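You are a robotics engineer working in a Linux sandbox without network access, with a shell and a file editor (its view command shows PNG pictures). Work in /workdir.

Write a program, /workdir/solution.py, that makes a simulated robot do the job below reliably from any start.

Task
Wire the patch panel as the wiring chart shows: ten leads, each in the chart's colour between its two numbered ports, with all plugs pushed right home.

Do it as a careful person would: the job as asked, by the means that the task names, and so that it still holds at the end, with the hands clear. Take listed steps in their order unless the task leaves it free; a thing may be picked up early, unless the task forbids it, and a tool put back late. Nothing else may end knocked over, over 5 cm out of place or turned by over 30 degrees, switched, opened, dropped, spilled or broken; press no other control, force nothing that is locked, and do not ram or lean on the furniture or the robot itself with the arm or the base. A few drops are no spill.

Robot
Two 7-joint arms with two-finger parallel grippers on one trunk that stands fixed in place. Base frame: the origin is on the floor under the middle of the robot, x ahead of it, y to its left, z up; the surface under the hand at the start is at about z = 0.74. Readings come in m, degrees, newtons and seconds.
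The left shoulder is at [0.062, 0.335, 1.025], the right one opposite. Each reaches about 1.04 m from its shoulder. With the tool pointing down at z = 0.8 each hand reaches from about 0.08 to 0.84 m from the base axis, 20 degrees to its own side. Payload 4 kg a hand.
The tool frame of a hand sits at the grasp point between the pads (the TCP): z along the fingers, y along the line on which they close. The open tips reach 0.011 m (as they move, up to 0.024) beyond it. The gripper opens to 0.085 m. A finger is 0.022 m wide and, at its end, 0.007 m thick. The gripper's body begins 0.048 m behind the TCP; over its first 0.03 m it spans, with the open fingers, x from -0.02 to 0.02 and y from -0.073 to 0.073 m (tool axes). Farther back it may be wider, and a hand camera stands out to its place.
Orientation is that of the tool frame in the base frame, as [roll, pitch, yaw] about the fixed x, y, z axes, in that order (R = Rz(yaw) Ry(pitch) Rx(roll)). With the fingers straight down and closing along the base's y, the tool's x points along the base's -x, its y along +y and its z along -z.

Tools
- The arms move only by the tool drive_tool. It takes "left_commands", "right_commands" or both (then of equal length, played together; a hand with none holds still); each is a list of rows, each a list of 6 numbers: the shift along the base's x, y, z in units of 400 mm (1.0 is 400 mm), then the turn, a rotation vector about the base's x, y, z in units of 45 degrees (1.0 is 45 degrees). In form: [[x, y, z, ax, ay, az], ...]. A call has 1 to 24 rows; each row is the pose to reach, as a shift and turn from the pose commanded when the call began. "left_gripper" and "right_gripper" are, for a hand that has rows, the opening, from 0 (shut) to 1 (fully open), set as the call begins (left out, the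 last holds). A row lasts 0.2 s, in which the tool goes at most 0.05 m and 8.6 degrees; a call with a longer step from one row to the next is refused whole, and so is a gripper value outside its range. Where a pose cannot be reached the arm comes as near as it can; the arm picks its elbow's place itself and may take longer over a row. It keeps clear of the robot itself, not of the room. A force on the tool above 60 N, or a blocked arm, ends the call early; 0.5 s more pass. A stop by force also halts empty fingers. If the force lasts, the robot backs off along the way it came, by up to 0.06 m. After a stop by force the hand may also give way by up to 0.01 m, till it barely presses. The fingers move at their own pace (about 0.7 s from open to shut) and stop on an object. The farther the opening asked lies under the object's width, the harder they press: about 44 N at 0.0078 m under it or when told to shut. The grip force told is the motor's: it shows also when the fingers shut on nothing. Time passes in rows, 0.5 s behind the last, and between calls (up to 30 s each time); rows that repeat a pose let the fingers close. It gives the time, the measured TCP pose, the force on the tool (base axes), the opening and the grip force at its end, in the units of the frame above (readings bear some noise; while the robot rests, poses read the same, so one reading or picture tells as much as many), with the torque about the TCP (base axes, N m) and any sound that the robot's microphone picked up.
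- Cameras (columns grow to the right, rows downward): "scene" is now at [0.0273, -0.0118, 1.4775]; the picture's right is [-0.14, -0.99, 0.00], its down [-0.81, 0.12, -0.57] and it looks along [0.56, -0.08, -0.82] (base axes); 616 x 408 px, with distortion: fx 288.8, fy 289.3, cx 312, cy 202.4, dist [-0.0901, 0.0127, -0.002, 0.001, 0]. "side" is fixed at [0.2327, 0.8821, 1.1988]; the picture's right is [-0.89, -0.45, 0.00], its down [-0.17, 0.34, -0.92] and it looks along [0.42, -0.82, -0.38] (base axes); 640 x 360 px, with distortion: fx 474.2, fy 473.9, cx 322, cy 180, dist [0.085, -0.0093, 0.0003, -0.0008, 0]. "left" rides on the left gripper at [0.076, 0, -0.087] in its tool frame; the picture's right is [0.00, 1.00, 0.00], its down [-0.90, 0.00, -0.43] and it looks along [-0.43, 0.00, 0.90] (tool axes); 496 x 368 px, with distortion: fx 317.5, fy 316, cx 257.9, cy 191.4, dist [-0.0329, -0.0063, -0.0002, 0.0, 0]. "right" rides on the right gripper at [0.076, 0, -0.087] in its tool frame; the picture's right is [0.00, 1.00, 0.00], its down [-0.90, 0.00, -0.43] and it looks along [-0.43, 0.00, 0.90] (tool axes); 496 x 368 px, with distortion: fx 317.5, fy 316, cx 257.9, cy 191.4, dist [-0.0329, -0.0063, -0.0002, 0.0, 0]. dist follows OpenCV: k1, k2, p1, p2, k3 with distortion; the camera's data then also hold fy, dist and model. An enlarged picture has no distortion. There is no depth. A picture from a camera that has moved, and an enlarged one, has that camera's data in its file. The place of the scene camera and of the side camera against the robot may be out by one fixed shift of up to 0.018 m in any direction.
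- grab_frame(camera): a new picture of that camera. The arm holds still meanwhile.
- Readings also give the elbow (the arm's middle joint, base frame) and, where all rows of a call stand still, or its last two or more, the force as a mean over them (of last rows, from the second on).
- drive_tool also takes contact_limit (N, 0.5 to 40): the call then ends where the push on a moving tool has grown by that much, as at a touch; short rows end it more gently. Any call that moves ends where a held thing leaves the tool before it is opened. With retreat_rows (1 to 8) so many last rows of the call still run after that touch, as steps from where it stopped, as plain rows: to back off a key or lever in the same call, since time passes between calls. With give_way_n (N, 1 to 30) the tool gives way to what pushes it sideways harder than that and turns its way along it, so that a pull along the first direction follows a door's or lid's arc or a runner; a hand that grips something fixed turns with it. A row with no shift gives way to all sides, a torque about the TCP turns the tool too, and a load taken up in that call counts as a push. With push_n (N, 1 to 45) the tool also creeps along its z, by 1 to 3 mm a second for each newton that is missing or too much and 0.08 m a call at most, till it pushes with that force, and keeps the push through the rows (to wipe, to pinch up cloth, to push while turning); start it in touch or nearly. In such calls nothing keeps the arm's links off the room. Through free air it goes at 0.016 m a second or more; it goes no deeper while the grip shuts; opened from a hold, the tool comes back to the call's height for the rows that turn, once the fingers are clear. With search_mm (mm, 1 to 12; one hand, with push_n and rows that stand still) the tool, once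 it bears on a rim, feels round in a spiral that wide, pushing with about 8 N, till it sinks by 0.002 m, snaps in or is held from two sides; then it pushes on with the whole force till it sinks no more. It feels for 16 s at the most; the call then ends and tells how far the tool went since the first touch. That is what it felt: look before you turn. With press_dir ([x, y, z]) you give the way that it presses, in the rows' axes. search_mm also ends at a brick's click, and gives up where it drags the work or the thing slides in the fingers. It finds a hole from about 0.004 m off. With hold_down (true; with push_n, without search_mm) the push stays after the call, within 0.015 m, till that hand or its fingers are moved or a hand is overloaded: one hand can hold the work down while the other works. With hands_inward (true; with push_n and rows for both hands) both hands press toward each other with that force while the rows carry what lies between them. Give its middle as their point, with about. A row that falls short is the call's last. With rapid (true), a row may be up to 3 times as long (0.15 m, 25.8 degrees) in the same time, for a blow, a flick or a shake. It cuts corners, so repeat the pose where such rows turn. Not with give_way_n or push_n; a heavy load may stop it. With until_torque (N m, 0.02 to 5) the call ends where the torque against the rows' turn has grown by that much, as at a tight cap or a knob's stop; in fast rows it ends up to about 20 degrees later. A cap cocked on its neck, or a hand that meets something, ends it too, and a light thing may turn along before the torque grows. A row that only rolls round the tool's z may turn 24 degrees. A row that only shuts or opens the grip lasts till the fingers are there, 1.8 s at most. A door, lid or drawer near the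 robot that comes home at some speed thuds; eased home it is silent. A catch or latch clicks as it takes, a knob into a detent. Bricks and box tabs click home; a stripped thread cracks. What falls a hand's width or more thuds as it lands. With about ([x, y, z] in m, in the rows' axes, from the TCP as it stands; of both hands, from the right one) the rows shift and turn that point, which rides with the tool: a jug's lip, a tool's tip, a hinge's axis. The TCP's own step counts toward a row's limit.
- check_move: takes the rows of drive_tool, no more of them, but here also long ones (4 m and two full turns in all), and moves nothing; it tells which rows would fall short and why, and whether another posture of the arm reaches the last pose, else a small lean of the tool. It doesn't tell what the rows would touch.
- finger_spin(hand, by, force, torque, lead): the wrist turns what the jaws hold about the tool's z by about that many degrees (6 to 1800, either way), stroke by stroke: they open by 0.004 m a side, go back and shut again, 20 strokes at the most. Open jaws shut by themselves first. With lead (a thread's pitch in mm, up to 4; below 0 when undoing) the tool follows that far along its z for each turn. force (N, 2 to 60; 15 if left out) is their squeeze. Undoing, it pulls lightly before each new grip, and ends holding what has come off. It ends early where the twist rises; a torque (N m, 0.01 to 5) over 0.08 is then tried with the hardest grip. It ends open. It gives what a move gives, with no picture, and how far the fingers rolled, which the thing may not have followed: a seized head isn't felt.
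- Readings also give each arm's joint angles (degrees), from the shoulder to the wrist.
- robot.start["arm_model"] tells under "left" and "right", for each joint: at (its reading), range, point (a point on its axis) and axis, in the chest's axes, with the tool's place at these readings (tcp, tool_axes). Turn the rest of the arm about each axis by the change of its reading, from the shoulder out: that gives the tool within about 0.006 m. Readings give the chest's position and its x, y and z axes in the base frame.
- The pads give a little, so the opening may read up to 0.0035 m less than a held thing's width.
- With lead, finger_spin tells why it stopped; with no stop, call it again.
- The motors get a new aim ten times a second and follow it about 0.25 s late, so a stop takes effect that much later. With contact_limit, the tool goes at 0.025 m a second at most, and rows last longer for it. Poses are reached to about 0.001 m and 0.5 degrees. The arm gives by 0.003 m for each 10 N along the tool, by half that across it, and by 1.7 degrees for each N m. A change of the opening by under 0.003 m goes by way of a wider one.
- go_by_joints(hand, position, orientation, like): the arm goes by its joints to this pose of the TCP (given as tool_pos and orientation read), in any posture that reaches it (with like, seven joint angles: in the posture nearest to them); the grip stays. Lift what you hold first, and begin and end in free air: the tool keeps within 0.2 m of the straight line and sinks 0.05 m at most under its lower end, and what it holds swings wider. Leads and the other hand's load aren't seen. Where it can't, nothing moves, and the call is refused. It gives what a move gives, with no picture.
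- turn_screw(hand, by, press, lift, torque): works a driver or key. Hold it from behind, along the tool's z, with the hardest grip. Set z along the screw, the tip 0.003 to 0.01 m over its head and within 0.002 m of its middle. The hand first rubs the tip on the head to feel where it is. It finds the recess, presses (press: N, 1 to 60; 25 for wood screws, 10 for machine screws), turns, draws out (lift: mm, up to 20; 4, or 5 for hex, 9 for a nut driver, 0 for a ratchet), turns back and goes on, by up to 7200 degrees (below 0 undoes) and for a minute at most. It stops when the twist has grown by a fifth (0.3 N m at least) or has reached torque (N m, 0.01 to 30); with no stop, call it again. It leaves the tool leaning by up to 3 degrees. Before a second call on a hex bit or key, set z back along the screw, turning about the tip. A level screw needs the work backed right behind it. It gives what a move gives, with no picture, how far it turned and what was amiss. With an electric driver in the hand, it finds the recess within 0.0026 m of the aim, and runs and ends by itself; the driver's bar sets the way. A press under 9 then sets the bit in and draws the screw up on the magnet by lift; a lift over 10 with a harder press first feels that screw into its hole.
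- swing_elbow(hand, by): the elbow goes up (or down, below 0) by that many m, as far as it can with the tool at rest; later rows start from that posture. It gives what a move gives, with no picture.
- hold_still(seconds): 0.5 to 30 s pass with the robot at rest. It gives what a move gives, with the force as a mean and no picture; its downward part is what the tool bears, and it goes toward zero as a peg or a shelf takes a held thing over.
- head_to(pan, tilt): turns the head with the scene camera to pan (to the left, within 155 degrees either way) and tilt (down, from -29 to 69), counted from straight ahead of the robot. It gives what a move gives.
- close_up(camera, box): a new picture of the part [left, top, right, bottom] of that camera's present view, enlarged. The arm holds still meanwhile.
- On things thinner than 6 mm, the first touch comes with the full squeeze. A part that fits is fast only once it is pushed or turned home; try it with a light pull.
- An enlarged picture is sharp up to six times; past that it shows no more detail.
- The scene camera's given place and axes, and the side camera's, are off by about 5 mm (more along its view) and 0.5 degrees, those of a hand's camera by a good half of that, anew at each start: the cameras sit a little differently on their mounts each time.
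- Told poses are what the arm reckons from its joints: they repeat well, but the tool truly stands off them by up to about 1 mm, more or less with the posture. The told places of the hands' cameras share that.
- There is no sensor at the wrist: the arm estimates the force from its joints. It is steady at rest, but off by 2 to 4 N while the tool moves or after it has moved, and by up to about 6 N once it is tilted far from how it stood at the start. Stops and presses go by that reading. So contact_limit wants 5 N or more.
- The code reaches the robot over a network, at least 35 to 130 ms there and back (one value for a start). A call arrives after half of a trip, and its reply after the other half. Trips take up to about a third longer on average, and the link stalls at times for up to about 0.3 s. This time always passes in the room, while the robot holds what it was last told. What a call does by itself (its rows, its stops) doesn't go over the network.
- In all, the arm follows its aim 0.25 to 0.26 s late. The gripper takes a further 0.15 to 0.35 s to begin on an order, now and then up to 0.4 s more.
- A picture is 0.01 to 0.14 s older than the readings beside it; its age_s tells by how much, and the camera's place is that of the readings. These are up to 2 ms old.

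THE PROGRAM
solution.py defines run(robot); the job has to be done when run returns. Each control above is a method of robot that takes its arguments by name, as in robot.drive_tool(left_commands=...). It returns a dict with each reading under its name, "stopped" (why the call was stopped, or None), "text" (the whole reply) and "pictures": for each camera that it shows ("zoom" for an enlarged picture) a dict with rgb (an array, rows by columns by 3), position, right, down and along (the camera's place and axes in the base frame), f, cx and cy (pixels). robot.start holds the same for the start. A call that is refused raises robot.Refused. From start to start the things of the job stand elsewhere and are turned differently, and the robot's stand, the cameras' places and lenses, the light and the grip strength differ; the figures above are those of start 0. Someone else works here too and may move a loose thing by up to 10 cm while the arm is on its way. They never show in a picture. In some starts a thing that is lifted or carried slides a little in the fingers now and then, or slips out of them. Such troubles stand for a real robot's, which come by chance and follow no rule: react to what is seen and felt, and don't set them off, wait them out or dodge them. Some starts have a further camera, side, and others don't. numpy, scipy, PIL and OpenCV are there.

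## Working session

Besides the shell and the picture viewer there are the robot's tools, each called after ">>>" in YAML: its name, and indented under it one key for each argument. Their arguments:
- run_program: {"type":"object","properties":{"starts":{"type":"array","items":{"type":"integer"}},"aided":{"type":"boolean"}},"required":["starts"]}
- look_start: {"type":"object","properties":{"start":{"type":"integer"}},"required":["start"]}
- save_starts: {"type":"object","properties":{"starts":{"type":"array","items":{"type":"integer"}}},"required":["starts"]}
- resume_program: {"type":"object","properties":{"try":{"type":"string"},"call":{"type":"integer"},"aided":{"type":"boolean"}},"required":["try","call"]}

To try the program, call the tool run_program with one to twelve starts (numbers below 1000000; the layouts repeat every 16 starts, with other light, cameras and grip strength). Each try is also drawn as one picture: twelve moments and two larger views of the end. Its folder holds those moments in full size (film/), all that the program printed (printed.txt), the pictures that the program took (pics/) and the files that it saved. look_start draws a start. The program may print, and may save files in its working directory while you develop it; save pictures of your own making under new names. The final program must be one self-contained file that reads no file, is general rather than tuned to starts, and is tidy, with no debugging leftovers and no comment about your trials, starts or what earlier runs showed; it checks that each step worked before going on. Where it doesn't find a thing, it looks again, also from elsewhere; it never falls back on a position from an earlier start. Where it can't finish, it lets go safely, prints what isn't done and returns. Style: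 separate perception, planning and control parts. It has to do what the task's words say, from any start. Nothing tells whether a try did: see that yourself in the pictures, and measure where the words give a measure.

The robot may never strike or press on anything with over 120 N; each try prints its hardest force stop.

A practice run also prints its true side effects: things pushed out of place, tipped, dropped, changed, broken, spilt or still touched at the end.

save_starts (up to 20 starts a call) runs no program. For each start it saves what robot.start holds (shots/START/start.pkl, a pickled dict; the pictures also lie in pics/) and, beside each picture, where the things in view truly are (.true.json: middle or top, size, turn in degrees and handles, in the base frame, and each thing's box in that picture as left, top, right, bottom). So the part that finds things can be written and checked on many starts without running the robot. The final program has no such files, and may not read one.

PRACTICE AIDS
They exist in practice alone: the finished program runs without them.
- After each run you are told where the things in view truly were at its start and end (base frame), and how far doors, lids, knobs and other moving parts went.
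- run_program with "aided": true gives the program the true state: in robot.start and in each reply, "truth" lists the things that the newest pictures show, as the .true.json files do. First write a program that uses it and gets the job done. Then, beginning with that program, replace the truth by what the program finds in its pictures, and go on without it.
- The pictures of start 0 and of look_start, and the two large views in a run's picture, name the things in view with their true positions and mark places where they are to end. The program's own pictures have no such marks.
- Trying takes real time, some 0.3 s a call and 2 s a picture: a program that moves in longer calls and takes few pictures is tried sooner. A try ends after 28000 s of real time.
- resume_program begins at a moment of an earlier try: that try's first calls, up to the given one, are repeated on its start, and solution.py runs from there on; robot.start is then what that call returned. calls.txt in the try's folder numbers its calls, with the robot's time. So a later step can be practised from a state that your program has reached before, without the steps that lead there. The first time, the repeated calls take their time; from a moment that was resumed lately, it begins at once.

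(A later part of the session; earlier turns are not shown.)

>>> run_program:
  starts: [0]
  aided: true

```text
start 0: the program ran to its end; ended at 3 s after 8 calls; force stops 0; side effects: none; picture: runs/002_start0/film.png
truly, at the start (base frame, m): red patch lead middle [0.598, -0.266, 0.743]; red plug middle [0.744, -0.276, 0.746], turned -97.0 degrees; red plug middle [0.454, -0.24, 0.746], turned -97.0 degrees; blue patch lead middle [0.638, 0.359, 0.743]; blue plug middle [0.781, 0.387, 0.746], turned -76.0 degrees; blue plug middle [0.498, 0.316, 0.746], turned -76.0 degrees; yellow patch lead middle [0.577, -0.495, 0.743]; yellow plug middle [0.723, -0.488, 0.746], turned -91.0 degrees; yellow plug middle [0.431, -0.485, 0.746], turned -91.0 degrees; black patch lead middle [0.597, 0.213, 0.743]; black plug middle [0.743, 0.215, 0.746], turned -86.0 degrees; black plug middle [0.452, 0.194, 0.746], turned -86.0 degrees; green patch lead middle [0.542, -0.364, 0.744]; green plug middle [0.662, -0.299, 0.746], turned -47.0 degrees; green plug middle [0.403, -0.351, 0.746], turned -103.0 degrees; red patch lead middle [0.649, 0.433, 0.743]
truly, at the end (base frame, m): red patch lead middle [0.598, -0.266, 0.743]; red plug middle [0.744, -0.276, 0.746], turned -97.0 degrees; red plug middle [0.454, -0.24, 0.746], turned -97.0 degrees; blue patch lead middle [0.638, 0.359, 0.743]; blue plug middle [0.781, 0.387, 0.746], turned -76.0 degrees; blue plug middle [0.498, 0.316, 0.746], turned -76.0 degrees; yellow patch lead middle [0.577, -0.495, 0.743]; yellow plug middle [0.723, -0.488, 0.746], turned -91.0 degrees; yellow plug middle [0.431, -0.485, 0.746], turned -91.0 degrees; black patch lead middle [0.597, 0.213, 0.743]; black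 plug middle [0.743, 0.215, 0.746], turned -86.0 degrees; black plug middle [0.452, 0.194, 0.746], turned -86.0 degrees; green patch lead middle [0.542, -0.364, 0.744]; green plug middle [0.662, -0.299, 0.746], turned -47.0 degrees; green plug middle [0.403, -0.351, 0.746], turned -103.0 degrees; red patch lead middle [0.649, 0.433, 0.743]
: [[0.478, -0.243, 0.746], [0.478, -0.243, 0.746], [0.72, -0.273, 0.746], [0.72, -0.273, 0.746]], 'top_z': 0.746}, {'name': 'red plug', 'centre': [0.744, -0.276, 0.746], 'size': [0.012, 0.012, 0.052], 'yaw': -97.0, 'tilt': 90, 'foot_top_z': [0.739, 0.753]}, {'name': 'red plug', 'centre': [0.454, -0.24, 0.746], 'size': [0.012, 0.012, 0.052], 'yaw': -97.0, 'tilt': 90, 'foot_top_z': [0.739, 0.753]}, {'name': 'blue patch lead', 'centre': [0.638, 0.359, 0.743], 'corners': [[0.758, 0.381, 0.746], [0.521, 0.322, 0.746], [0.521, 0.322, 0.746], [0.758, 0.381, 0.746]], 'top_z': 0.746}, {'name': 'blue plug', 'centre': [0.781, 0.387, 0.746], 'size': [0.012, 0.012, 0.052], 'yaw': -76.0, 'tilt': 90, 'foot_top_z': [0.739, 0.753]}, {'name': 'blue plug', 'centre': [0.498, 0.316, 0.746], 'size': [0.012, 0.012, 0.052], 'yaw': -76.0, 'tilt': 90, 'foot_top_z': [0.739, 0.753]}, {'name': 'yellow patch lead', 'centre': [0.577, -0.495, 0.743], 'corners': [[0.699, -0.488, 0.746], [0.455, -0.485, 0.746], [0.455, -0.485, 0.746], [0.699, -0.488, 0.746]], 'top_z': 0.746}, {'name': 'yellow plug', 'centre': [0.723, -0.488, 0.746], 'size': [0.012, 0.012, 0.052], 'yaw': -91.0, 'tilt': 90, 'foot_top_z': [0.739, 0.753]}, {'name': 'yellow plug', 'centre': [0.431, -0.485, 0.746], 'size': [0.012, 0.012, 0.052], 'yaw': -91.0, 'tilt': 90, 'foot_top_z': [0.739, 0.753]}, {'name': 'black patch lead', 'centre': [0.597, 0.213, 0.743], 'corners': [[0.719, 0.214, 0.746], [0.476, 0.196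, 0.746], [0.476, 0.196, 0.746], [0.719, 0.214, 0.746]], 'top_z': 0.746}, {'name': 'black plug', 'centre': [0.743, 0.215, 0.746], 'size': [0.012, 0.012, 0.052], 'yaw': -86.0, 'tilt': 90, 'foot_top_z': [0.739, 0.753]}, {'name': 'black plug', 'centre': [0.452, 0.194, 0.746], 'size': [0.012, 0.012, 0.052], 'yaw': -86.0, 'tilt': 90, 'foot_top_z': [0.739, 0.753]}, {'name': 'green patch lead', 'centre': [0.542, -0.364, 0.744], 'corners': [[0.645, -0.315, 0.746], [0.427, -0.357, 0.746], [0.427, -0.357, 0.746], [0.645, -0.315, 0.746]], 'top_z': 0.746}, {'name': 'green plug', 'centre': [0.662, -0.299, 0.746], 'size': [0.012, 0.012, 0.052], 'yaw': -47.0, 'tilt': 90, 'foot_top_z': [0.739, 0.753]}, {'name': 'green plug', 'centre': [0.403, -0.351, 0.746], 'size': [0.012, 0.012, 0.052], 'yaw': -103.0, 'tilt': 90, 'foot_top_z': [0.739, 0.753]}, {'name': 'red patch lead', 'centre': [0.649, 0.433, 0.743], 'corners': [[0.771, 0.445, 0.746], [0.53, 0.404, 0.746], [0.53, 0.404, 0.746], [0.771, 0.445, 0.746]], 'top_z': 0.746}], 'pictures': {}}
```

```bash
cd /workdir; ls -R runs/002_start0; cat runs/002_start0/calls.txt; cut -c1-700 runs/002_start0/printed.txt
```

```text
runs/002_start0:
calls.txt
film
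film.png
pics
printed.txt
solution.py

runs/002_start0/film:
00_0s.png
01_0s.png
02_0s.png
03_2s.png
04_2s.png
05_2s.png
06_2s.png
07_2s.png
08_2s.png
09_3s.png
10_3s.png
11_3s.png

runs/002_start0/pics:
000_left.json
000_left.png
000_right.json
000_right.png
000_scene.json
000_scene.png
000_side.json
000_side.png
002_scene.json
002_scene.png
003_zoom.json
003_zoom.png
004_zoom.json
004_zoom.png
005_zoom.json
005_zoom.png
006_zoom.json
006_zoom.png
007_zoom.json
007_zoom.png
1 1.8 s drive_tool
2 1.9 s grab_frame
3 2.0 s close_up
4 2.1 s close_up
5 2.2 s close_up
6 2.3 s close_up
7 2.4 s close_up
8 2.5 s check_move
dict_keys(['stopped', 'text', 'time', 'left_tool_pos', 'left_orientation', 'left_wrist_force', 'left_torque', 'left_width', 'left_grasp_force', 'left_joint angles', 'left_elbow', 'right_tool_pos', 'right_orientation', 'right_wrist_force', 'right_torque', 'right_width', 'right_grasp_force', 'right_joint angles', 'right_elbow', 'chest position', 'chest axes', 'head pan, tilt', 'truth', 'pictures', 'arm_model'])
[{'name': 'red patch lead', 'centre': [0.598, -0.266, 0.743], 'corners': [[0.478, -0.243, 0.746], [0.478, -0.243, 0.746], [0.72, -0.273, 0.746], [0.72, -0.273, 0.746]], 'top_z': 0.746}, {'name': 'red plug', 'centre': [0.744, -0.276, 0.746], 'size': [0.012, 0.012, 0.052], 'yaw': -97.0, 'tilt': 90, 'foot_top_z': [0.739, 0.753]}, {'name': 'red plug', 'centre': [0.454, -0.24, 0.746], 'size': [0.012, 0.012, 0.052], 'yaw': -97.0, 'tilt': 90, 'foot_top_z': [0.739, 0.753]}, {'name': 'blue patch lead', 'centre': [0.638, 0.359, 0.743], 'corners': [[0.758, 0.381, 0.746], [0.521, 0.322, 0.746], [0.521, 0.322, 0.746], [0.758, 0.381, 0.746]], 'top_z': 0.746}, {'name': 'blue plug', 'centre': [0.781, 0.387,
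time: 1.8
left_tool_pos: [0.5425, 0.2724, 1.0803]
left_orientation: [-179.8, 0.0, 179.9]
left_wrist_force: [-1.2, -2.3, 0.8]
left_torque: [0.26, -0.35, 0.08]
left_width: 0.0851
left_grasp_force: 0.0
left_joint angles: [-3.1, 25.1, -16.2, 68.9, 6.6, 86.7, 168.1]
left_elbow: [0.2369, 0.3451, 1.406]
right_tool_pos: [0.5159, -0.3749, 1.0223]
right_orientation: [-180.0, 0.0, 179.8]
right_wrist_force: [0.3, 3.1, 3.0]
right_torque: [-0.34, 0.02, -0.01]
right_width: 0.0851
right_grasp_force: 0.0
right_joint angles: [32.2, 29.8, 61.4, 85.4, -26.3, 80.4, -149.8]
right_elbow: [0.2459, -0.223, 1.3869]
left joints allow a turn about the tool's z of: [10.0, -360.0]
chest position: [-0.0, -0.0001, 1.0249]
chest axes: [[1.0, 0.0, 0.0], [0.0, 1.0, 0.0], [0.0, 0.0, 1.0]]
head pan, tilt: [-8.1, 55.2]
dict_keys(['stopped', 'text', 'time', 'left_tool_pos', 'left_orientation', 'left_wrist_force', 'left_torque', 'left_width', 'left_grasp_force', 'left_joint angles', 'left_elbow', 'right_tool_pos', 'right_orientation', 'right_wrist_force', 'right_torque', 'right_width', 'right_grasp_force', 'right_joint angles', 'right_elbow', "left joints allow a turn about the tool's z of", 'chest position', 'chest axes', 'head pan, tilt', 'truth', 'pictures']) dict_keys([])
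taken
[{'name': 'red patch lead', 'centre': [0.598, -0.266, 0.743], 'corners': [[0.478, -0.243, 0.746], [0.478, -0.243, 0.746], [0.72, -0.273, 0.746], [0.72, -0.273, 0.746]], 'top_z': 0.746}, {'name': 'red plug', 'centre': [0.744, -0.276, 0.746], 'size': [0.012, 0.012, 0.052], 'yaw': -97.0, 'tilt': 90, 'foot_top_z': [0.739, 0.753]}, {'name': 'red plug', 'centre': [0.454, -0.24, 0.746], 'size': [0.012, 0.012, 0.052], 'yaw': -97.0, 'tilt': 90, 'foot_top_z': [0.739, 0.753]}, {'name': 'blue patch lead', 'centre': [0.638, 0.359, 0.743], 'corners': [[0.758, 0.381, 0.746], [0.521, 0.322, 0.746], [0.521, 0.322, 0.746], [0.758, 0.381, 0.746]], 'top_z': 0.746}, {'name': 'blue plug', 'centre': [0.781, 0.387,
2.35 times; it has an f, cx and cy of its own
{'position': array([ 0.0273, -0.0118,  1.4775]), 'right': array([-0.1406, -0.9901,  0.    ]), 'down': array([-0.8131,  0.1155, -0.5705]), 'along': array([ 0.5649, -0.0802, -0.8213]), 'f': 677.7, 'cx': 374.6, 'cy': 332.6, 'age_s': 0.019} (411, 616, 3)
{'position': array([ 0.0273, -0.0118,  1.4775]), 'right': array([-0.1406, -0.9901,  0.    ]), 'down': array([-0.8131,  0.1155, -0.5705]), 'along': array([ 0.5649, -0.0802, -0.8213]), 'f': 1173.6, 'cx': 399.7, 'cy': 256.0, 'age_s': 0.03} (411, 616, 3)
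{'position': array([ 0.4399, -0.3743,  1.1099]), 'right': array([4.e-03, 1.e+00, 1.e-04]), 'down': array([ 0.9021, -0.0037,  0.4316]), 'along': array([ 0.4316, -0.0016, -0.9021]), 'f': 1388.2, 'cx': -295.8, 'cy': 816.3, 'age_s': 0.032} (369, 496, 3)
{'position': array([ 0.4399, -0.3743,  1.1099]), 'right': array([4.e-03, 1.e+00, 1.e-04]), 'down': array([ 0.9021, -0.0037,  0.4316]), 'along': array([ 0.4316, -0.0016, -0.9021]), 'f': 302.9, 'cx': 258.5, 'cy': 191.9, 'age_s': 0.042} (369, 496, 3)
{'position': array([0.2327, 0.8821, 1.1988]), 'right': array([-0.8923, -0.4514,  0.    ]), 'down': array([-0.1736,  0.3433, -0.923 ]), 'along': array([ 0.4166, -0.8237, -0.3847]), 'f': 1310.0, 'cx': 188.5, 'cy': 110.4, 'age_s': 0.085} (358, 640, 3)
{'stopped': None, 'text': 'left hand would fall short: row 1 (row 1: joint 6 at its end (1 is at the shoulder); short by 0.001 m and 24.0 degrees; no clear posture reaches the last pose from here; it does with the tool turned by [0.0, -30.0, 0.0] degrees about the base axes)', 'left hand would fall short': 'row 1 (row 1: joint 6 at its end (1 is at the shoulder); short by 0.001 m and 24.0 degrees; no clear posture reaches the last pose from here; it does with the tool turned by [0.0, -30.0, 0.0] degrees about the base axes)', 'truth': [{'name': 'red patch lead', 'centre': [0.598, -0.266, 0.743], 'corners': [[0.478, -0.243, 0.746], [0.478, -0.243, 0.746], [0.72, -0.273, 0.746], [0.72, -0.273,
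```

View /workdir/runs/002_start0/pics/003_zoom.png

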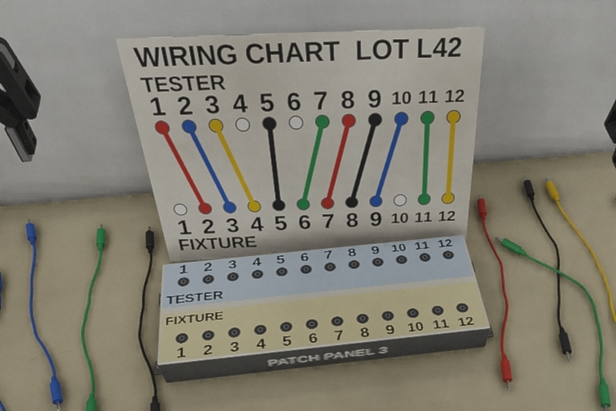

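View /workdir/runs/002_start0/pics/004_zoom.png

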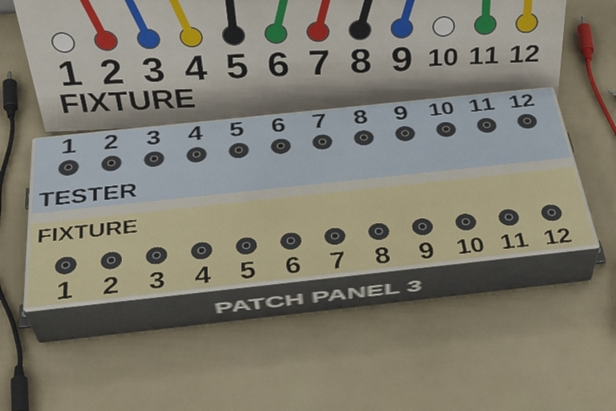

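View /workdir/runs/002_start0/pics/005_zoom.png

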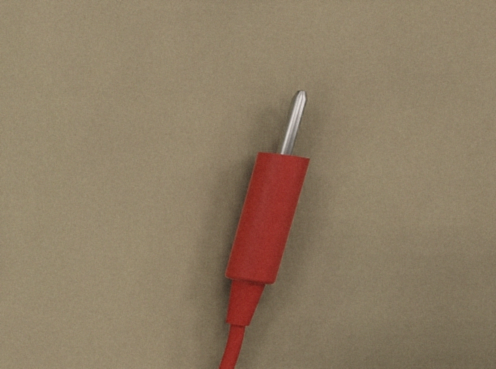

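View /workdir/runs/002_start0/pics/007_zoom.png

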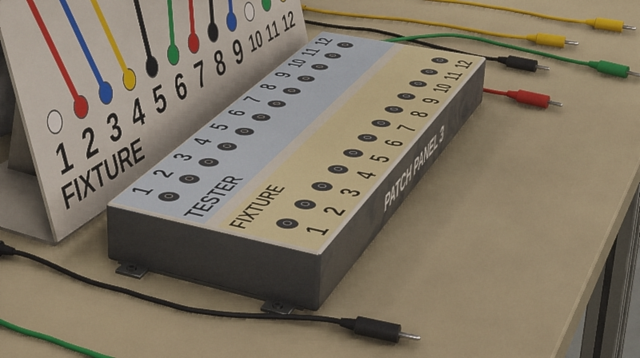

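View /workdir/runs/002_start0/film.png

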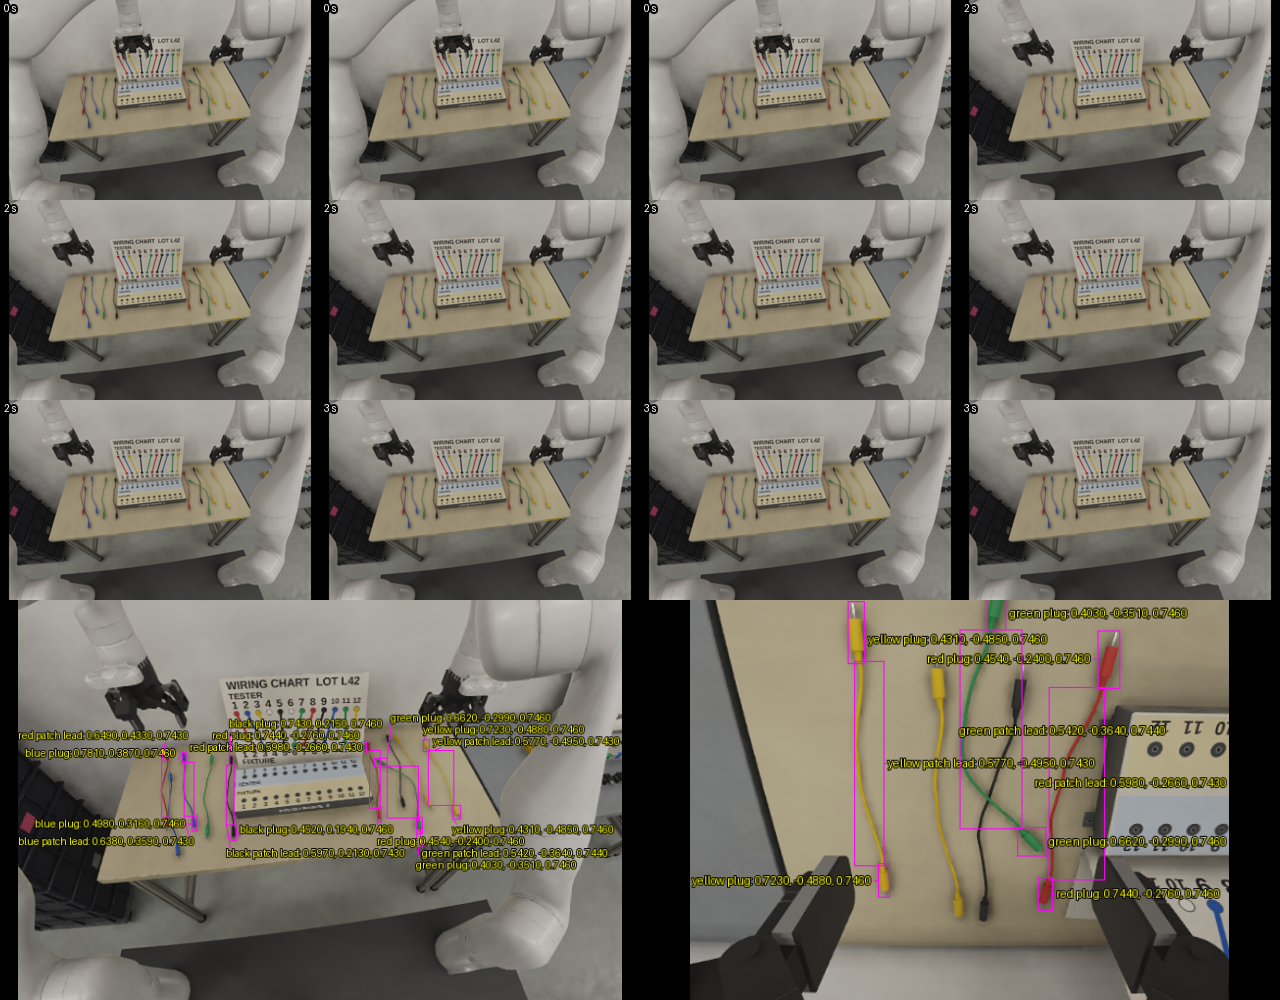

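```bash
mkdir -p /workdir/dev; cd /workdir/dev; cat > base.py <<'E'
import numpy as np, cv2, pickle
from scipy.spatial.transform import Rotation as Rot
np.set_printoptions(precision=4,suppress=True,linewidth=200)
UP=np.array([0,0,1.0])
def unit(v):
    v=np.asarray(v,float); return v/np.linalg.norm(v)
def rz(a): return Rot.from_euler('z',a,degrees=True).as_matrix()
def frame(z,x):
    z=unit(z); x=unit(np.asarray(x,float)-z*np.dot(x,z)); return np.column_stack([x,np.cross(z,x),z])
def hd(a): a=np.radians(a); return np.array([np.cos(a),np.sin(a),0])
def pick_R(az,alpha,sign):
    h=hd(az); a=np.radians(alpha)
    return frame(np.cos(a)*h-np.sin(a)*UP, sign*(np.sin(a)*h+np.cos(a)*UP))
def ins_R(lean,alpha,sign):
    u=-hd(lean); a=np.radians(alpha)
    return frame(-np.cos(a)*UP+np.sin(a)*u, sign*(-np.sin(a)*UP-np.cos(a)*u))
class Dev:
    def __init__(s,robot):
        s.r=robot; s.last=robot.start; s.n=0; s.pics=[]
        if 'left_tool_pos' not in s.last: s.last=robot.hold_still(seconds=0.5)
        s.cmd={h:s.pose(h) for h in('left','right')}
    def pose(s,h):
        return np.array(s.last[h+'_tool_pos']),Rot.from_euler('xyz',s.last[h+'_orientation'],degrees=True).as_matrix()
    def show(s,h,tag=''):
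        l=s.last
        print(tag,'t',l['time'],h,l[h+'_tool_pos'],l[h+'_orientation'],'F',l[h+'_wrist_force'],'w',l[h+'_width'],l[h+'_grasp_force'],'q',l[h+'_joint angles'],'stop',l['stopped'])
        ex={k:v for k,v in l.items() if not(k.startswith('left_') or k.startswith('right_') or k in('text','time','stopped','truth','pictures','chest position','chest axes','head pan, tilt','arm_model') or 'joints allow' in k)}
        if ex: print('    ',ex)
    def move(s,h,p=None,R=None,grip=None,step=0.03,ang=7,hold=0,about=None,tag='',**kw):
        p0,R0=s.cmd[h]
        p=p0 if p is None else np.array(p,float); R=R0 if R is None else R
        rv=Rot.from_matrix(R@R0.T).as_rotvec()
        n=max(1,int(np.ceil(np.linalg.norm(p-p0)/step)),int(np.ceil(np.degrees(np.linalg.norm(rv))/ang)))
        path=[(p0+(p-p0)*k/n,Rot.from_rotvec(rv*k/n).as_matrix()@R0) for k in range(1,n+1)]+[(p,R)]*hold
        return s.path(h,path,grip,tag,**kw)
    def path(s,h,path,grip=None,tag='',**kw):
        for i in range(0,len(path),24):
            p0,R0=s.cmd[h]
            rows=[[float(x) for x in list((p-p0)/0.4)+list(Rot.from_matrix(R@R0.T).as_rotvec(degrees=True)/45)] for p,R in path[i:i+24]]
            a={h+'_commands':rows}
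            if grip is not None and i==0: a[h+'_gripper']=float(grip)
            s.last=s.r.drive_tool(**a,**kw)
            s.cmd[h]=path[i:i+24][-1]
            if s.last['stopped'] or 'push_n' in kw or np.linalg.norm(s.pose(h)[0]-s.cmd[h][0])>0.004:
                s.cmd[h]=s.pose(h)
            if s.last['stopped']: break
        s.show(h,tag); return s.last
    def joints(s,h,p,R,like=None):
        kw={} if like is None else {'like':[float(x) for x in like]}
        s.last=s.r.go_by_joints(hand=h,position=[float(x) for x in p],orientation=[float(x) for x in Rot.from_matrix(R).as_euler('xyz',degrees=True)],**kw)
        s.cmd[h]=(np.array(p,float),R); s.show(h,'joints')
    def keep(s,name,pic):
        pic=dict(pic); pic['state']={k:v for k,v in s.last.items() if k not in('pictures','text','truth')}
        pickle.dump(pic,open(f'{name}.pkl','wb')); return pic
    def grab(s,c,name):
        return s.keep(name,s.r.grab_frame(camera=c)['pictures'][c])
    def cam(s,c):
        if c in('left','right'):
            p,R=s.pose(c)
            return dict(position=p+R@[0.076,0,-0.087],right=R@[0,1,0],down=R@[-0.9027,0,-0.4304],along=R@[-0.4304,0,0.9027],f=317.5,cx=257.9,cy=191.4,fy=316.0,dist=[-0.0329,-0.0063,-0.0002,0,0],size=(496,368))
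        if not hasattr(s,'fixed'): s.fixed={}
        if c not in s.fixed:
            p=s.r.grab_frame(camera=c)['pictures'][c]; p['size']=p['rgb'].shape[1::-1]; s.fixed[c]=p
        return s.fixed[c]
    def zoom(s,c,P,z,name):
        cam=s.cam(c); u,v=project(cam,P); W,H=cam['size']; w,h=W/z/2,H/z/2
        u=np.clip(u,w,W-w); v=np.clip(v,h,H-h)
        return s.keep(name,s.r.close_up(camera=c,box=[float(u-w),float(v-h),float(u+w),float(v+h)])['pictures']['zoom'])
def project(c,P):
    d=np.asarray(P,float)-c['position']; z=d@c['along']; x=d@c['right']/z; y=d@c['down']/z
    if c.get('dist') is not None:
        k1,k2,p1,p2,k3=c['dist']; r2=x*x+y*y; g=1+k1*r2+k2*r2*r2+k3*r2**3
        x,y=x*g+2*p1*x*y+p2*(r2+2*x*x),y*g+p1*(r2+2*y*y)+2*p2*x*y
    return np.stack([c['cx']+c['f']*x,c['cy']+c.get('fy',c['f'])*y],-1)
def rays(c,uv):
    uv=np.asarray(uv,float).reshape(-1,1,2)
    K=np.array([[c['f'],0,c['cx']],[0,c.get('fy',c['f']),c['cy']],[0,0,1]])
    n=cv2.undistortPoints(uv,K,np.array(c['dist'],float) if c.get('dist') is not None else None).reshape(-1,2)
    return n[:,:1]*np.array(c['right'])+n[:,1:]*np.array(c['down'])+np.array(c['along'])
def onplane(c,uv,z):
    d=rays(c,uv); return c['position']+d*((z-c['position'][2])/d[:,2:])
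E
cat > mk.sh <<'E'
#!/bin/bash
cat /workdir/dev/base.py "$@" > /workdir/solution.py
E
chmod +x mk.sh
cat > mont.py <<'E'
import sys,cv2,pickle,numpy as np,glob,os
def mont(files,out,cols=3,w=500):
    ims=[]
    for f in files:
        im=pickle.load(open(f,'rb'))['rgb'][:,:,::-1].copy() if f.endswith('pkl') else cv2.imread(f)
        h=int(w*0.745); s=min(w/im.shape[1],h/im.shape[0])
        im=cv2.resize(im,(int(im.shape[1]*s),int(im.shape[0]*s)),interpolation=cv2.INTER_AREA)
        c=np.zeros((h,w,3),np.uint8); c[:im.shape[0],:im.shape[1]]=im
        cv2.putText(c,os.path.basename(f)[:-4],(4,16),0,0.5,(255,0,255),1); ims.append(c)
    while len(ims)%cols: ims.append(np.zeros_like(ims[0]))
    cv2.imwrite(out,np.vstack([np.hstack(ims[i:i+cols]) for i in range(0,len(ims),cols)]))
if __name__=='__main__':
    mont(sys.argv[3:],'/workdir/viz/m.png',int(sys.argv[1]),int(sys.argv[2]))
E
python3 - <<'E'
from base import *
import json
c=json.load(open('/workdir/runs/002_start0/pics/004_zoom.json'))
c={k:np.array(v) for k,v in c.items()}
for z in (0.78,0.79):
  print(onplane(c,[[68,167],[527,121],[65,265],[551,212],[33,138],[553,87],[23,311],[601,248]],z))
print(onplane(c,[[38,342],[592,279],[47,130]],0.74))
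c=json.load(open('/workdir/runs/002_start0/pics/007_zoom.json'))
c={k:np.array(v) for k,v in c.items()}
for z in (0.78,0.79):
  print(onplane(c,[[168,196],[345,45],[287,223],[440,60]],z))
print(onplane(c,[[55,243],[320,310],[108,258]],0.74))
E
cat > e1.py <<'E'
def run(robot):
    d=Dev(robot)
    d.move('left',[0.50,0.0,1.0],pick_R(0,80,-1))
    d.grab('left','a0')
    d.zoom('left',[0.58,0.0,0.78],1.3,'a1')
    d.move('left',[0.52,0.12,0.88],pick_R(0,65,-1))
    d.zoom('left',[0.58,0.1,0.78],1.0,'a2')
    d.move('left',[0.55,0.05,0.95],pick_R(-90,70,-1))
    d.zoom('left',[0.58,0.0,0.78],1.0,'a3')
    d.zoom('left',[0.56,0.0,0.78],6.0,'a4')
    d.move('left',[0.55,0.2,0.9],pick_R(-90,70,-1),grip=0.14)
    d.grab('left','a5')
    d.zoom('side',[0.55,0.2,0.97],2.5,'a6')
    d.zoom('scene',[0.55,0.2,0.97],2.5,'a7')
E
./mk.sh e1.py
```

```text
[[ 0.6246  0.1593  0.78  ]
 [ 0.621  -0.1972  0.78  ]
 [ 0.5331  0.1597  0.78  ]
 [ 0.5307 -0.1968  0.78  ]
 [ 0.6578  0.1868  0.78  ]
 [ 0.6535 -0.2252  0.78  ]
 [ 0.4977  0.1881  0.78  ]
 [ 0.4935 -0.2258  0.78  ]]
[[ 0.6161  0.1569  0.79  ]
 [ 0.6125 -0.1946  0.79  ]
 [ 0.5259  0.1573  0.79  ]
 [ 0.5234 -0.1942  0.79  ]
 [ 0.6488  0.184   0.79  ]
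 [ 0.6446 -0.2222  0.79  ]
 [ 0.491   0.1852  0.79  ]
 [ 0.4868 -0.2228  0.79  ]]
[[ 0.4961  0.1876  0.74  ]
 [ 0.4932 -0.2246  0.74  ]
 [ 0.7011  0.1871  0.74  ]]
[[ 0.6272  0.1347  0.78  ]
 [ 0.6268 -0.2245  0.78  ]
 [ 0.5347  0.1347  0.78  ]
 [ 0.5349 -0.2256  0.78  ]]
[[ 0.6178  0.1525  0.79  ]
 [ 0.6174 -0.1981  0.79  ]
 [ 0.5275  0.1525  0.79  ]
 [ 0.5277 -0.1991  0.79  ]]
[[0.7029 0.1692 0.74  ]
 [0.4952 0.1688 0.74  ]
 [0.6569 0.1711 0.74  ]]
```

>>> run_program:
  starts: [0]

```text
start 0: the program ran to its end; ended at 9 s after 14 calls; force stops 0; side effects: none; picture: runs/003_start0/film.png
truly, at the start (base frame, m): red patch lead middle [0.598, -0.266, 0.743]; red plug middle [0.744, -0.276, 0.746], turned -97.0 degrees; red plug middle [0.454, -0.24, 0.746], turned -97.0 degrees; blue patch lead middle [0.638, 0.359, 0.743]; blue plug middle [0.781, 0.387, 0.746], turned -76.0 degrees; blue plug middle [0.498, 0.316, 0.746], turned -76.0 degrees; yellow patch lead middle [0.577, -0.495, 0.743]; yellow plug middle [0.723, -0.488, 0.746], turned -91.0 degrees; yellow plug middle [0.431, -0.485, 0.746], turned -91.0 degrees; black patch lead middle [0.597, 0.213, 0.743]; black plug middle [0.743, 0.215, 0.746], turned -86.0 degrees; black plug middle [0.452, 0.194, 0.746], turned -86.0 degrees; green patch lead middle [0.542, -0.364, 0.744]; green plug middle [0.662, -0.299, 0.746], turned -47.0 degrees; green plug middle [0.403, -0.351, 0.746], turned -103.0 degrees; red patch lead middle [0.649, 0.433, 0.743]
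truly, at the end (base frame, m): red patch lead middle [0.598, -0.266, 0.743]; red plug middle [0.744, -0.276, 0.746], turned -97.0 degrees; red plug middle [0.454, -0.24, 0.746], turned -97.0 degrees; blue patch lead middle [0.638, 0.359, 0.743]; blue plug middle [0.781, 0.387, 0.746], turned -76.0 degrees; blue plug middle [0.498, 0.316, 0.746], turned -76.0 degrees; yellow patch lead middle [0.577, -0.495, 0.743]; yellow plug middle [0.723, -0.488, 0.746], turned -91.0 degrees; yellow plug middle [0.431, -0.485, 0.746], turned -91.0 degrees; black patch lead middle [0.597, 0.213, 0.743]; black plug middle [0.743, 0.215, 0.746], turned -86.0 degrees; black plug middle [0.452, 0.194, 0.746], turned -86.0 degrees; green patch lead middle [0.542, -0.364, 0.744]; green plug middle [0.662, -0.299, 0.746], turned -47.0 degrees; green plug middle [0.403, -0.351, 0.746], turned -103.0 degrees; red patch lead middle [0.649, 0.433, 0.743]
 t 1.5 left [0.5002, 0.0002, 1.0009] [-179.9, 9.9, -179.9] F [-1.2, -2.1, 0.9] w 0.0851 0.0 q [31.5, 30.3, -14.7, 76.2, 15.3, 67.7, 131.0] stop None
 t 3.5 left [0.52, 0.1191, 0.8798] [-179.7, 24.8, -179.9] F [-1.8, -2.1, 2.6] w 0.0851 0.1 q [31.1, 26.7, -1.5, 113.1, 36.6, 22.9, 115.8] stop None
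 t 7.3 left [0.5453, 0.0624, 0.9381] [179.5, 20.8, 105.2] F [-2.0, -2.6, -0.6] w 0.0851 0.1 q [-8.1, 90.7, -128.9, 89.3, 94.0, 108.2, 175.5] stop None
     {'left hand out of reach, approached as far as the arm can': 'row 12 (row 12: joint 7 at its end (1 is at the shoulder); short by 0.01 m and 9.0 degrees)'}
 t 8.8 left [0.5452, 0.0638, 0.9368] [179.5, 20.8, 105.1] F [-1.4, -2.5, -0.9] w 0.0117 0.0 q [-8.4, 90.7, -128.8, 89.6, 93.9, 108.1, 175.6] stop None
     {'left hand out of reach, approached as far as the arm can': 'row 1 (row 1: joint 7 at its end (1 is at the shoulder); short by 0.027 m and 3.0 degrees)'}
```

```bash
cd /workdir; ls runs/003_start0; d=$(dirname $(find runs/003_start0 -name a0.pkl)); python3 dev/mont.py 4 480 $d/a*.pkl
```

```text
a0.pkl
a1.pkl
a2.pkl
a3.pkl
a4.pkl
a5.pkl
a6.pkl
a7.pkl
calls.txt
film
film.png
pics
printed.txt
solution.py
```

View /workdir/viz/m.png

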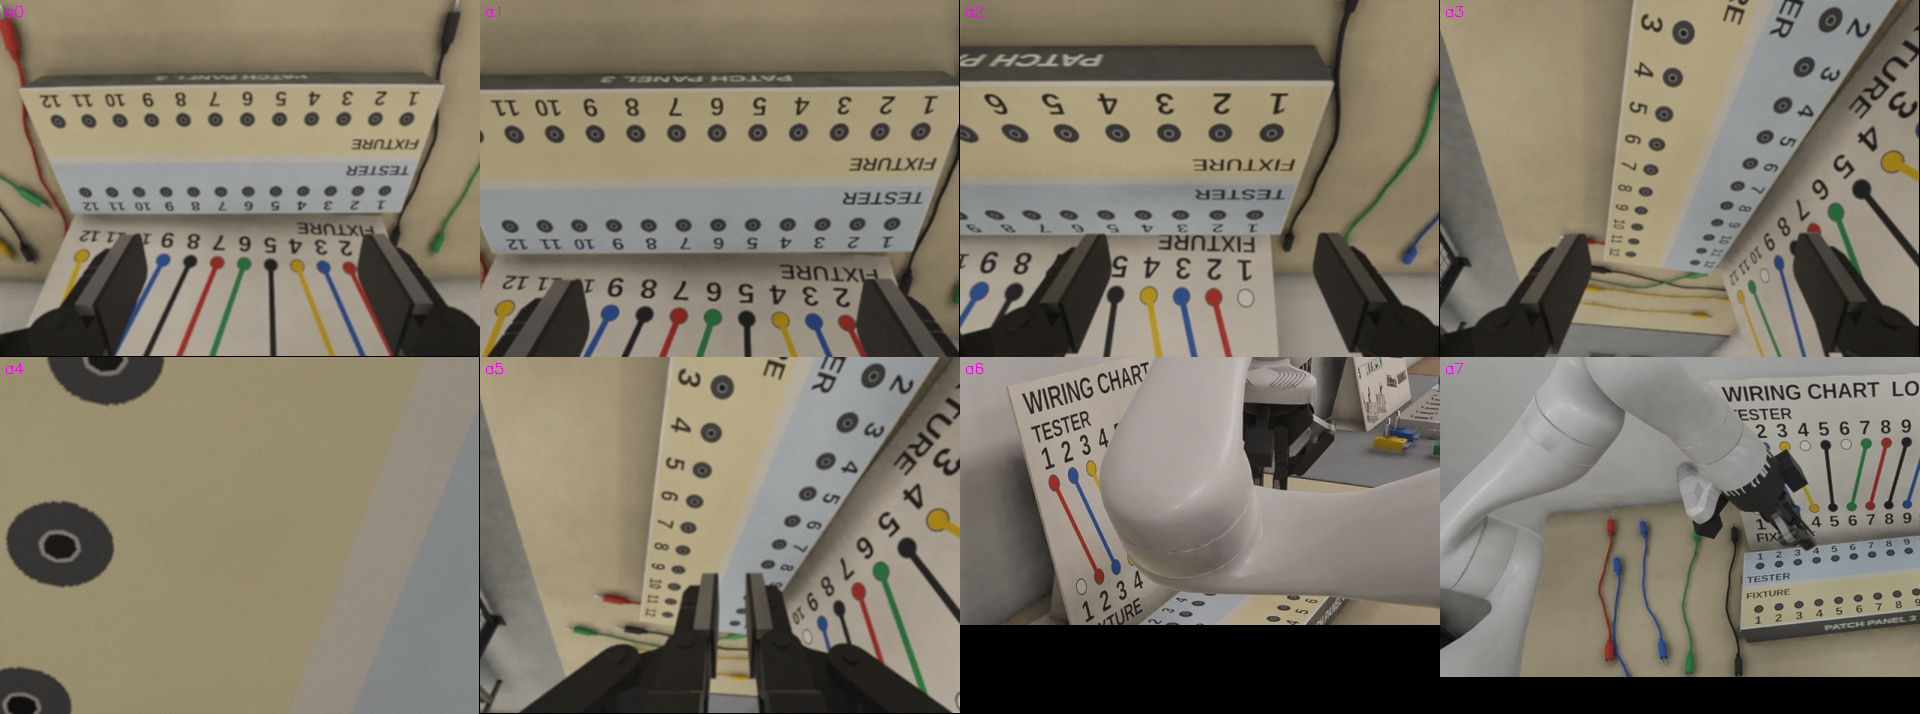

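```bash
cd /workdir/dev; cat >> base.py <<'E'
class Kin:
    def __init__(s,start,h):
        m=start['arm_model'][h]; A=np.array(start['chest axes']).T; c=np.array(start['chest position'])
        s.at=np.array(m['at']); s.rng=np.array(m['range']); s.pt=np.array(m['point'])@A.T+c
        s.ax=np.array(m['axis'])@A.T; s.ax/=np.linalg.norm(s.ax,axis=1)[:,None]
        s.tcp=A@m['tcp']+c; s.R=Rot.from_matrix(A@np.array(m['tool_axes']).T).as_matrix(); s.side=1 if h=='left' else -1
    def fk(s,q):
        R=np.eye(3); t=np.zeros(3); P=[];X=[]
        Rs=Rot.from_rotvec(s.ax*np.radians(q-s.at)[:,None]).as_matrix()
        for i in range(7):
            P.append(R@s.pt[i]+t); X.append(R@s.ax[i])
            t=t+R@(s.pt[i]-Rs[i]@s.pt[i]); R=R@Rs[i]
        return R@s.tcp+t,R@s.R,np.array(P),np.array(X)
    def ik(s,p,R,q,it=30,up=0.3):
        q=np.array(q,float)
        for k in range(it):
            p1,R1,P,X=s.fk(q)
            e=np.r_[p-p1,0.3*Rot.from_matrix(R@R1.T).as_rotvec()]
            J=np.vstack([np.cross(X,p1-P).T,0.3*X.T])
            Ji=J.T@np.linalg.inv(J@J.T+1e-4*np.eye(6))
            g=np.zeros(7); g[:3]=np.cross(X[:3],P[3]-P[:3])[:,2]
            dq=Ji@e+(np.eye(7)-Ji@J)@g*up*(k<it-4)
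            q+=np.degrees(dq*min(1,0.3/np.abs(dq).max()))
        return q,np.linalg.norm(e)
E
python3 - <<'E'
from base import *
st=pickle.load(open('/workdir/shots/0/start.pkl','rb'))
k=Kin(st,'left')
print(k.fk(np.array([31.1, 26.7, -1.5, 113.1, 36.6, 22.9, 115.8]))[:2])
def sol(p,R):
    q=np.array([0,25,0,75,0,80,0.]); q,e=k.ik(np.array(p),R,q,80,1.0); q=(q+180)%360-180
    return np.round(q).astype(int),round(e,4),k.fk(q)[2][3].round(2)
for sg in(1,-1):
  print('sign',sg)
  for al in (45,60):
    print(al,'far',sol([0.76,0.4,0.76],pick_R(0,al,sg)))
    print(al,'near',sol([0.45,0.4,0.76],pick_R(180,al,sg)))
    print(al,'near2',sol([0.52,0.55,0.76],pick_R(180,al,sg)))
    for lean in (90,135,180):
        print(al,'ins',lean,sol([0.55,0.1,0.81],ins_R(lean,al,sg)))
    for az in (180,135,90,-90):
        print(al,'pick2',az,sol([0.42,0.15,0.76],pick_R(az,al,sg)))
E
```

```text
(array([0.5203, 0.1189, 0.8797]), array([[-0.9079, -0.0002,  0.4191],
       [-0.0021,  1.    , -0.004 ],
       [-0.4191, -0.0046, -0.9079]]))
sign 1
45 far (array([ -9,  56,  -1,  98,  16, -19,  -9]), np.float64(0.0), array([0.4 , 0.39, 1.26]))
45 near (array([  -6,   66,    2,   67,    3,   91, -174]), np.float64(0.0), array([0.44, 0.37, 1.2 ]))
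45 near2 (array([ -17,   82,    6,   27,    9,  113, -160]), np.float64(0.0), array([0.46, 0.46, 1.08]))
45 ins 90 (array([  2,  50,   2,  98, -64,  54, -41]), np.float64(0.0), array([0.38, 0.32, 1.3 ]))
45 ins 135 (array([  14,   42,    2,  127, -139,   37,  -12]), np.float64(0.0), array([0.34, 0.27, 1.34]))
45 ins 180 (array([ 44,  42,   5, 124, 131,  33,  11]), np.float64(0.0), array([0.27, 0.14, 1.33]))
45 pick2 180 (array([ 18,  65,   2,  69, -13,  89, 169]), np.float64(0.0), array([0.43, 0.22, 1.2 ]))
45 pick2 135 (array([  34,   66,    2,   67,    7,   91, -170]), np.float64(0.0), array([0.38, 0.12, 1.19]))
45 pick2 90 (array([  49,   59,    2,   87,   28,   72, -156]), np.float64(0.0), array([0.3 , 0.06, 1.24]))
45 pick2 -90 (array([ -6,  51,   1, 123, -78,  47, 171]), np.float64(0.0), array([0.38, 0.37, 1.29]))
60 far (array([ -9,  55,  -2,  84, -11,  11,  19]), np.float64(0.0), array([0.4 , 0.39, 1.27]))
60 near (array([  -6,   55,    2,   84,    2,   70, -173]), np.float64(0.0), array([0.4 , 0.37, 1.27]))
60 near2 (array([ -19,   66,    3,   55,    8,   87, -162]), np.float64(0.0), array([0.42, 0.46, 1.19]))
60 ins 90 (array([ -4,  58,   2,  97, -73,  66, -28]), np.float64(0.0), array([0.42, 0.36, 1.25]))
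60 ins 135 (array([   9,   53,    1,  133, -144,   66,    3]), np.float64(0.0), array([0.39, 0.29, 1.28]))
60 ins 180 (array([ 47,  53,   1, 130, 136,  61,  -3]), np.float64(0.0), array([0.29, 0.09, 1.28]))
60 pick2 180 (array([ 20,  55,   2,  85, -12,  69, 168]), np.float64(0.0), array([0.38, 0.22, 1.27]))
60 pick2 135 (array([  33,   55,    2,   84,    6,   70, -169]), np.float64(0.0), array([0.35, 0.15, 1.27]))
60 pick2 90 (array([  44,   50,    2,   97,   24,   56, -150]), np.float64(0.0), array([0.3 , 0.11, 1.29]))
60 pick2 -90 (array([ -1,  43,  -6, 123, -68,  28, 151]), np.float64(0.0), array([0.35, 0.34, 1.33]))
sign -1
45 far (array([  -7,   56,    3,   98, -158,   20,  -17]), np.float64(0.0), array([0.41, 0.38, 1.26]))
45 near (array([-6, 66,  2, 67,  3, 91,  6]), np.float64(0.0), array([0.44, 0.37, 1.2 ]))
45 near2 (array([-17,  82,   4,  27,  10, 113,  20]), np.float64(0.0), array([0.46, 0.46, 1.08]))
45 ins 90 (array([  2,  50,   1,  98, -63,  53, 138]), np.float64(0.0), array([0.38, 0.32, 1.29]))
45 ins 135 (array([ 12,  42,  -1, 127,  40, -35,  -9]), np.float64(0.0), array([0.34, 0.28, 1.34]))
45 ins 180 (array([ 45,  43,   7, 125, -48, -32,   9]), np.float64(0.0), array([0.26, 0.13, 1.33]))
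45 pick2 180 (array([ 18,  65,   2,  69, -13,  89, -11]), np.float64(0.0), array([0.43, 0.22, 1.2 ]))
45 pick2 135 (array([34, 66,  2, 67,  7, 91, 10]), np.float64(0.0), array([0.38, 0.12, 1.19]))
45 pick2 90 (array([49, 59,  2, 87, 29, 72, 24]), np.float64(0.0), array([0.3 , 0.06, 1.24]))
45 pick2 -90 (array([ -5,  51,   2, 123, -78,  47,  -9]), np.float64(0.0), array([0.38, 0.37, 1.29]))
60 far (array([  -4,   55,    6,   84,  -38,   13, -138]), np.float64(0.0), array([0.4 , 0.36, 1.27]))
60 near (array([-6, 55,  2, 84,  3, 70,  6]), np.float64(0.0), array([0.4 , 0.37, 1.27]))
60 near2 (array([-19,  66,   2,  55,   8,  87,  18]), np.float64(0.0), array([0.42, 0.46, 1.19]))
60 ins 90 (array([ -4,  58,   1,  97, -73,  66, 152]), np.float64(0.0), array([0.42, 0.36, 1.25]))
60 ins 135 (array([  8,  53,   1, 133,  36, -66,   3]), np.float64(0.0), array([0.39, 0.29, 1.28]))
60 ins 180 (array([ 47,  53,   2, 130, -44, -61,  -4]), np.float64(0.0), array([0.29, 0.09, 1.28]))
60 pick2 180 (array([ 20,  55,   2,  85, -11,  69, -12]), np.float64(0.0), array([0.38, 0.22, 1.27]))
60 pick2 135 (array([33, 55,  2, 84,  6, 70, 11]), np.float64(0.0), array([0.35, 0.15, 1.27]))
60 pick2 90 (array([44, 50,  2, 97, 25, 56, 29]), np.float64(0.0), array([0.3 , 0.11, 1.29]))
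60 pick2 -90 (array([  5,  43,   2, 124, -72,  33, -26]), np.float64(0.0), array([0.35, 0.31, 1.33]))
```

```bash
cd /workdir/dev; python3 - <<'E'
from base import *
import json
c=json.load(open('/workdir/runs/002_start0/pics/005_zoom.json'))
c={k:np.array(v) for k,v in c.items()}
P=onplane(c,[[301,90],[283,155],[251,280],[239,325],[257,152],[309,158],[226,277],[275,283]],0.746)
print(P, np.linalg.norm(np.diff(P[:4],axis=0),axis=1), np.linalg.norm(P[4]-P[5]),np.linalg.norm(P[6]-P[7]))
E
cat > e2.py <<'E'
def run(robot):
    d=Dev(robot); h='left'
    al=60; az=194; a=np.radians(al); H=hd(az)
    centre=np.array([0.498,0.316,0.746])
    g=centre+H*(0.026-0.015-0.018)
    R=pick_R(az,al,-1)
    depth=0.0235*np.sin(a)+0.011*np.cos(a)
    off=0.0235*np.cos(a)-0.011*np.sin(a)+0.0025*(np.tan(a)-1/np.tan(a))
    p=g-H*off; p[2]=0.741+depth
    d.joints(h,[0.48,0.32,0.95],R,like=[0,50,0,85,0,70,0])
    d.move(h,p+UP*0.05,grip=0.4)
    d.zoom(h,centre,2.5,'b0')
    d.move(h,p+UP*0.008)
    d.move(h,p-UP*0.004,contact_limit=6,step=0.002,tag='touch')
    d.zoom(h,centre,2.5,'b1')
    d.zoom('side',centre,5,'b2')
    q=d.pose(h)[0]
    d.move(h,q+UP*0.0015,hold=2)
    d.move(h,grip=0,tag='shut')
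    d.zoom(h,centre,2.5,'b3')
    d.zoom('side',centre,5,'b4')
    d.move(h,q+UP*0.1,hold=2)
    d.zoom('side',centre+UP*0.06,2,'b5')
    d.move(h,[0.48,0.28,0.90],ins_R(100,al,-1),hold=2)
    d.zoom('side',[0.5,0.28,0.84],1.7,'b6')
    d.zoom('scene',[0.5,0.28,0.84],3,'b7')
    p,R=d.pose(h)
    d.zoom(h,p+R[:,2]*0.025,3,'b8')
E
./mk.sh e2.py
```

```text
[[ 0.4274 -0.2355  0.746 ]
 [ 0.4411 -0.2373  0.746 ]
 [ 0.4687 -0.2402  0.746 ]
 [ 0.4792 -0.2415  0.746 ]
 [ 0.4404 -0.2435  0.746 ]
 [ 0.4417 -0.231   0.746 ]
 [ 0.468  -0.2465  0.746 ]
 [ 0.4694 -0.2342  0.746 ]] [0.0137 0.0278 0.0105] 0.012602873768678177 0.012329436903178418
```

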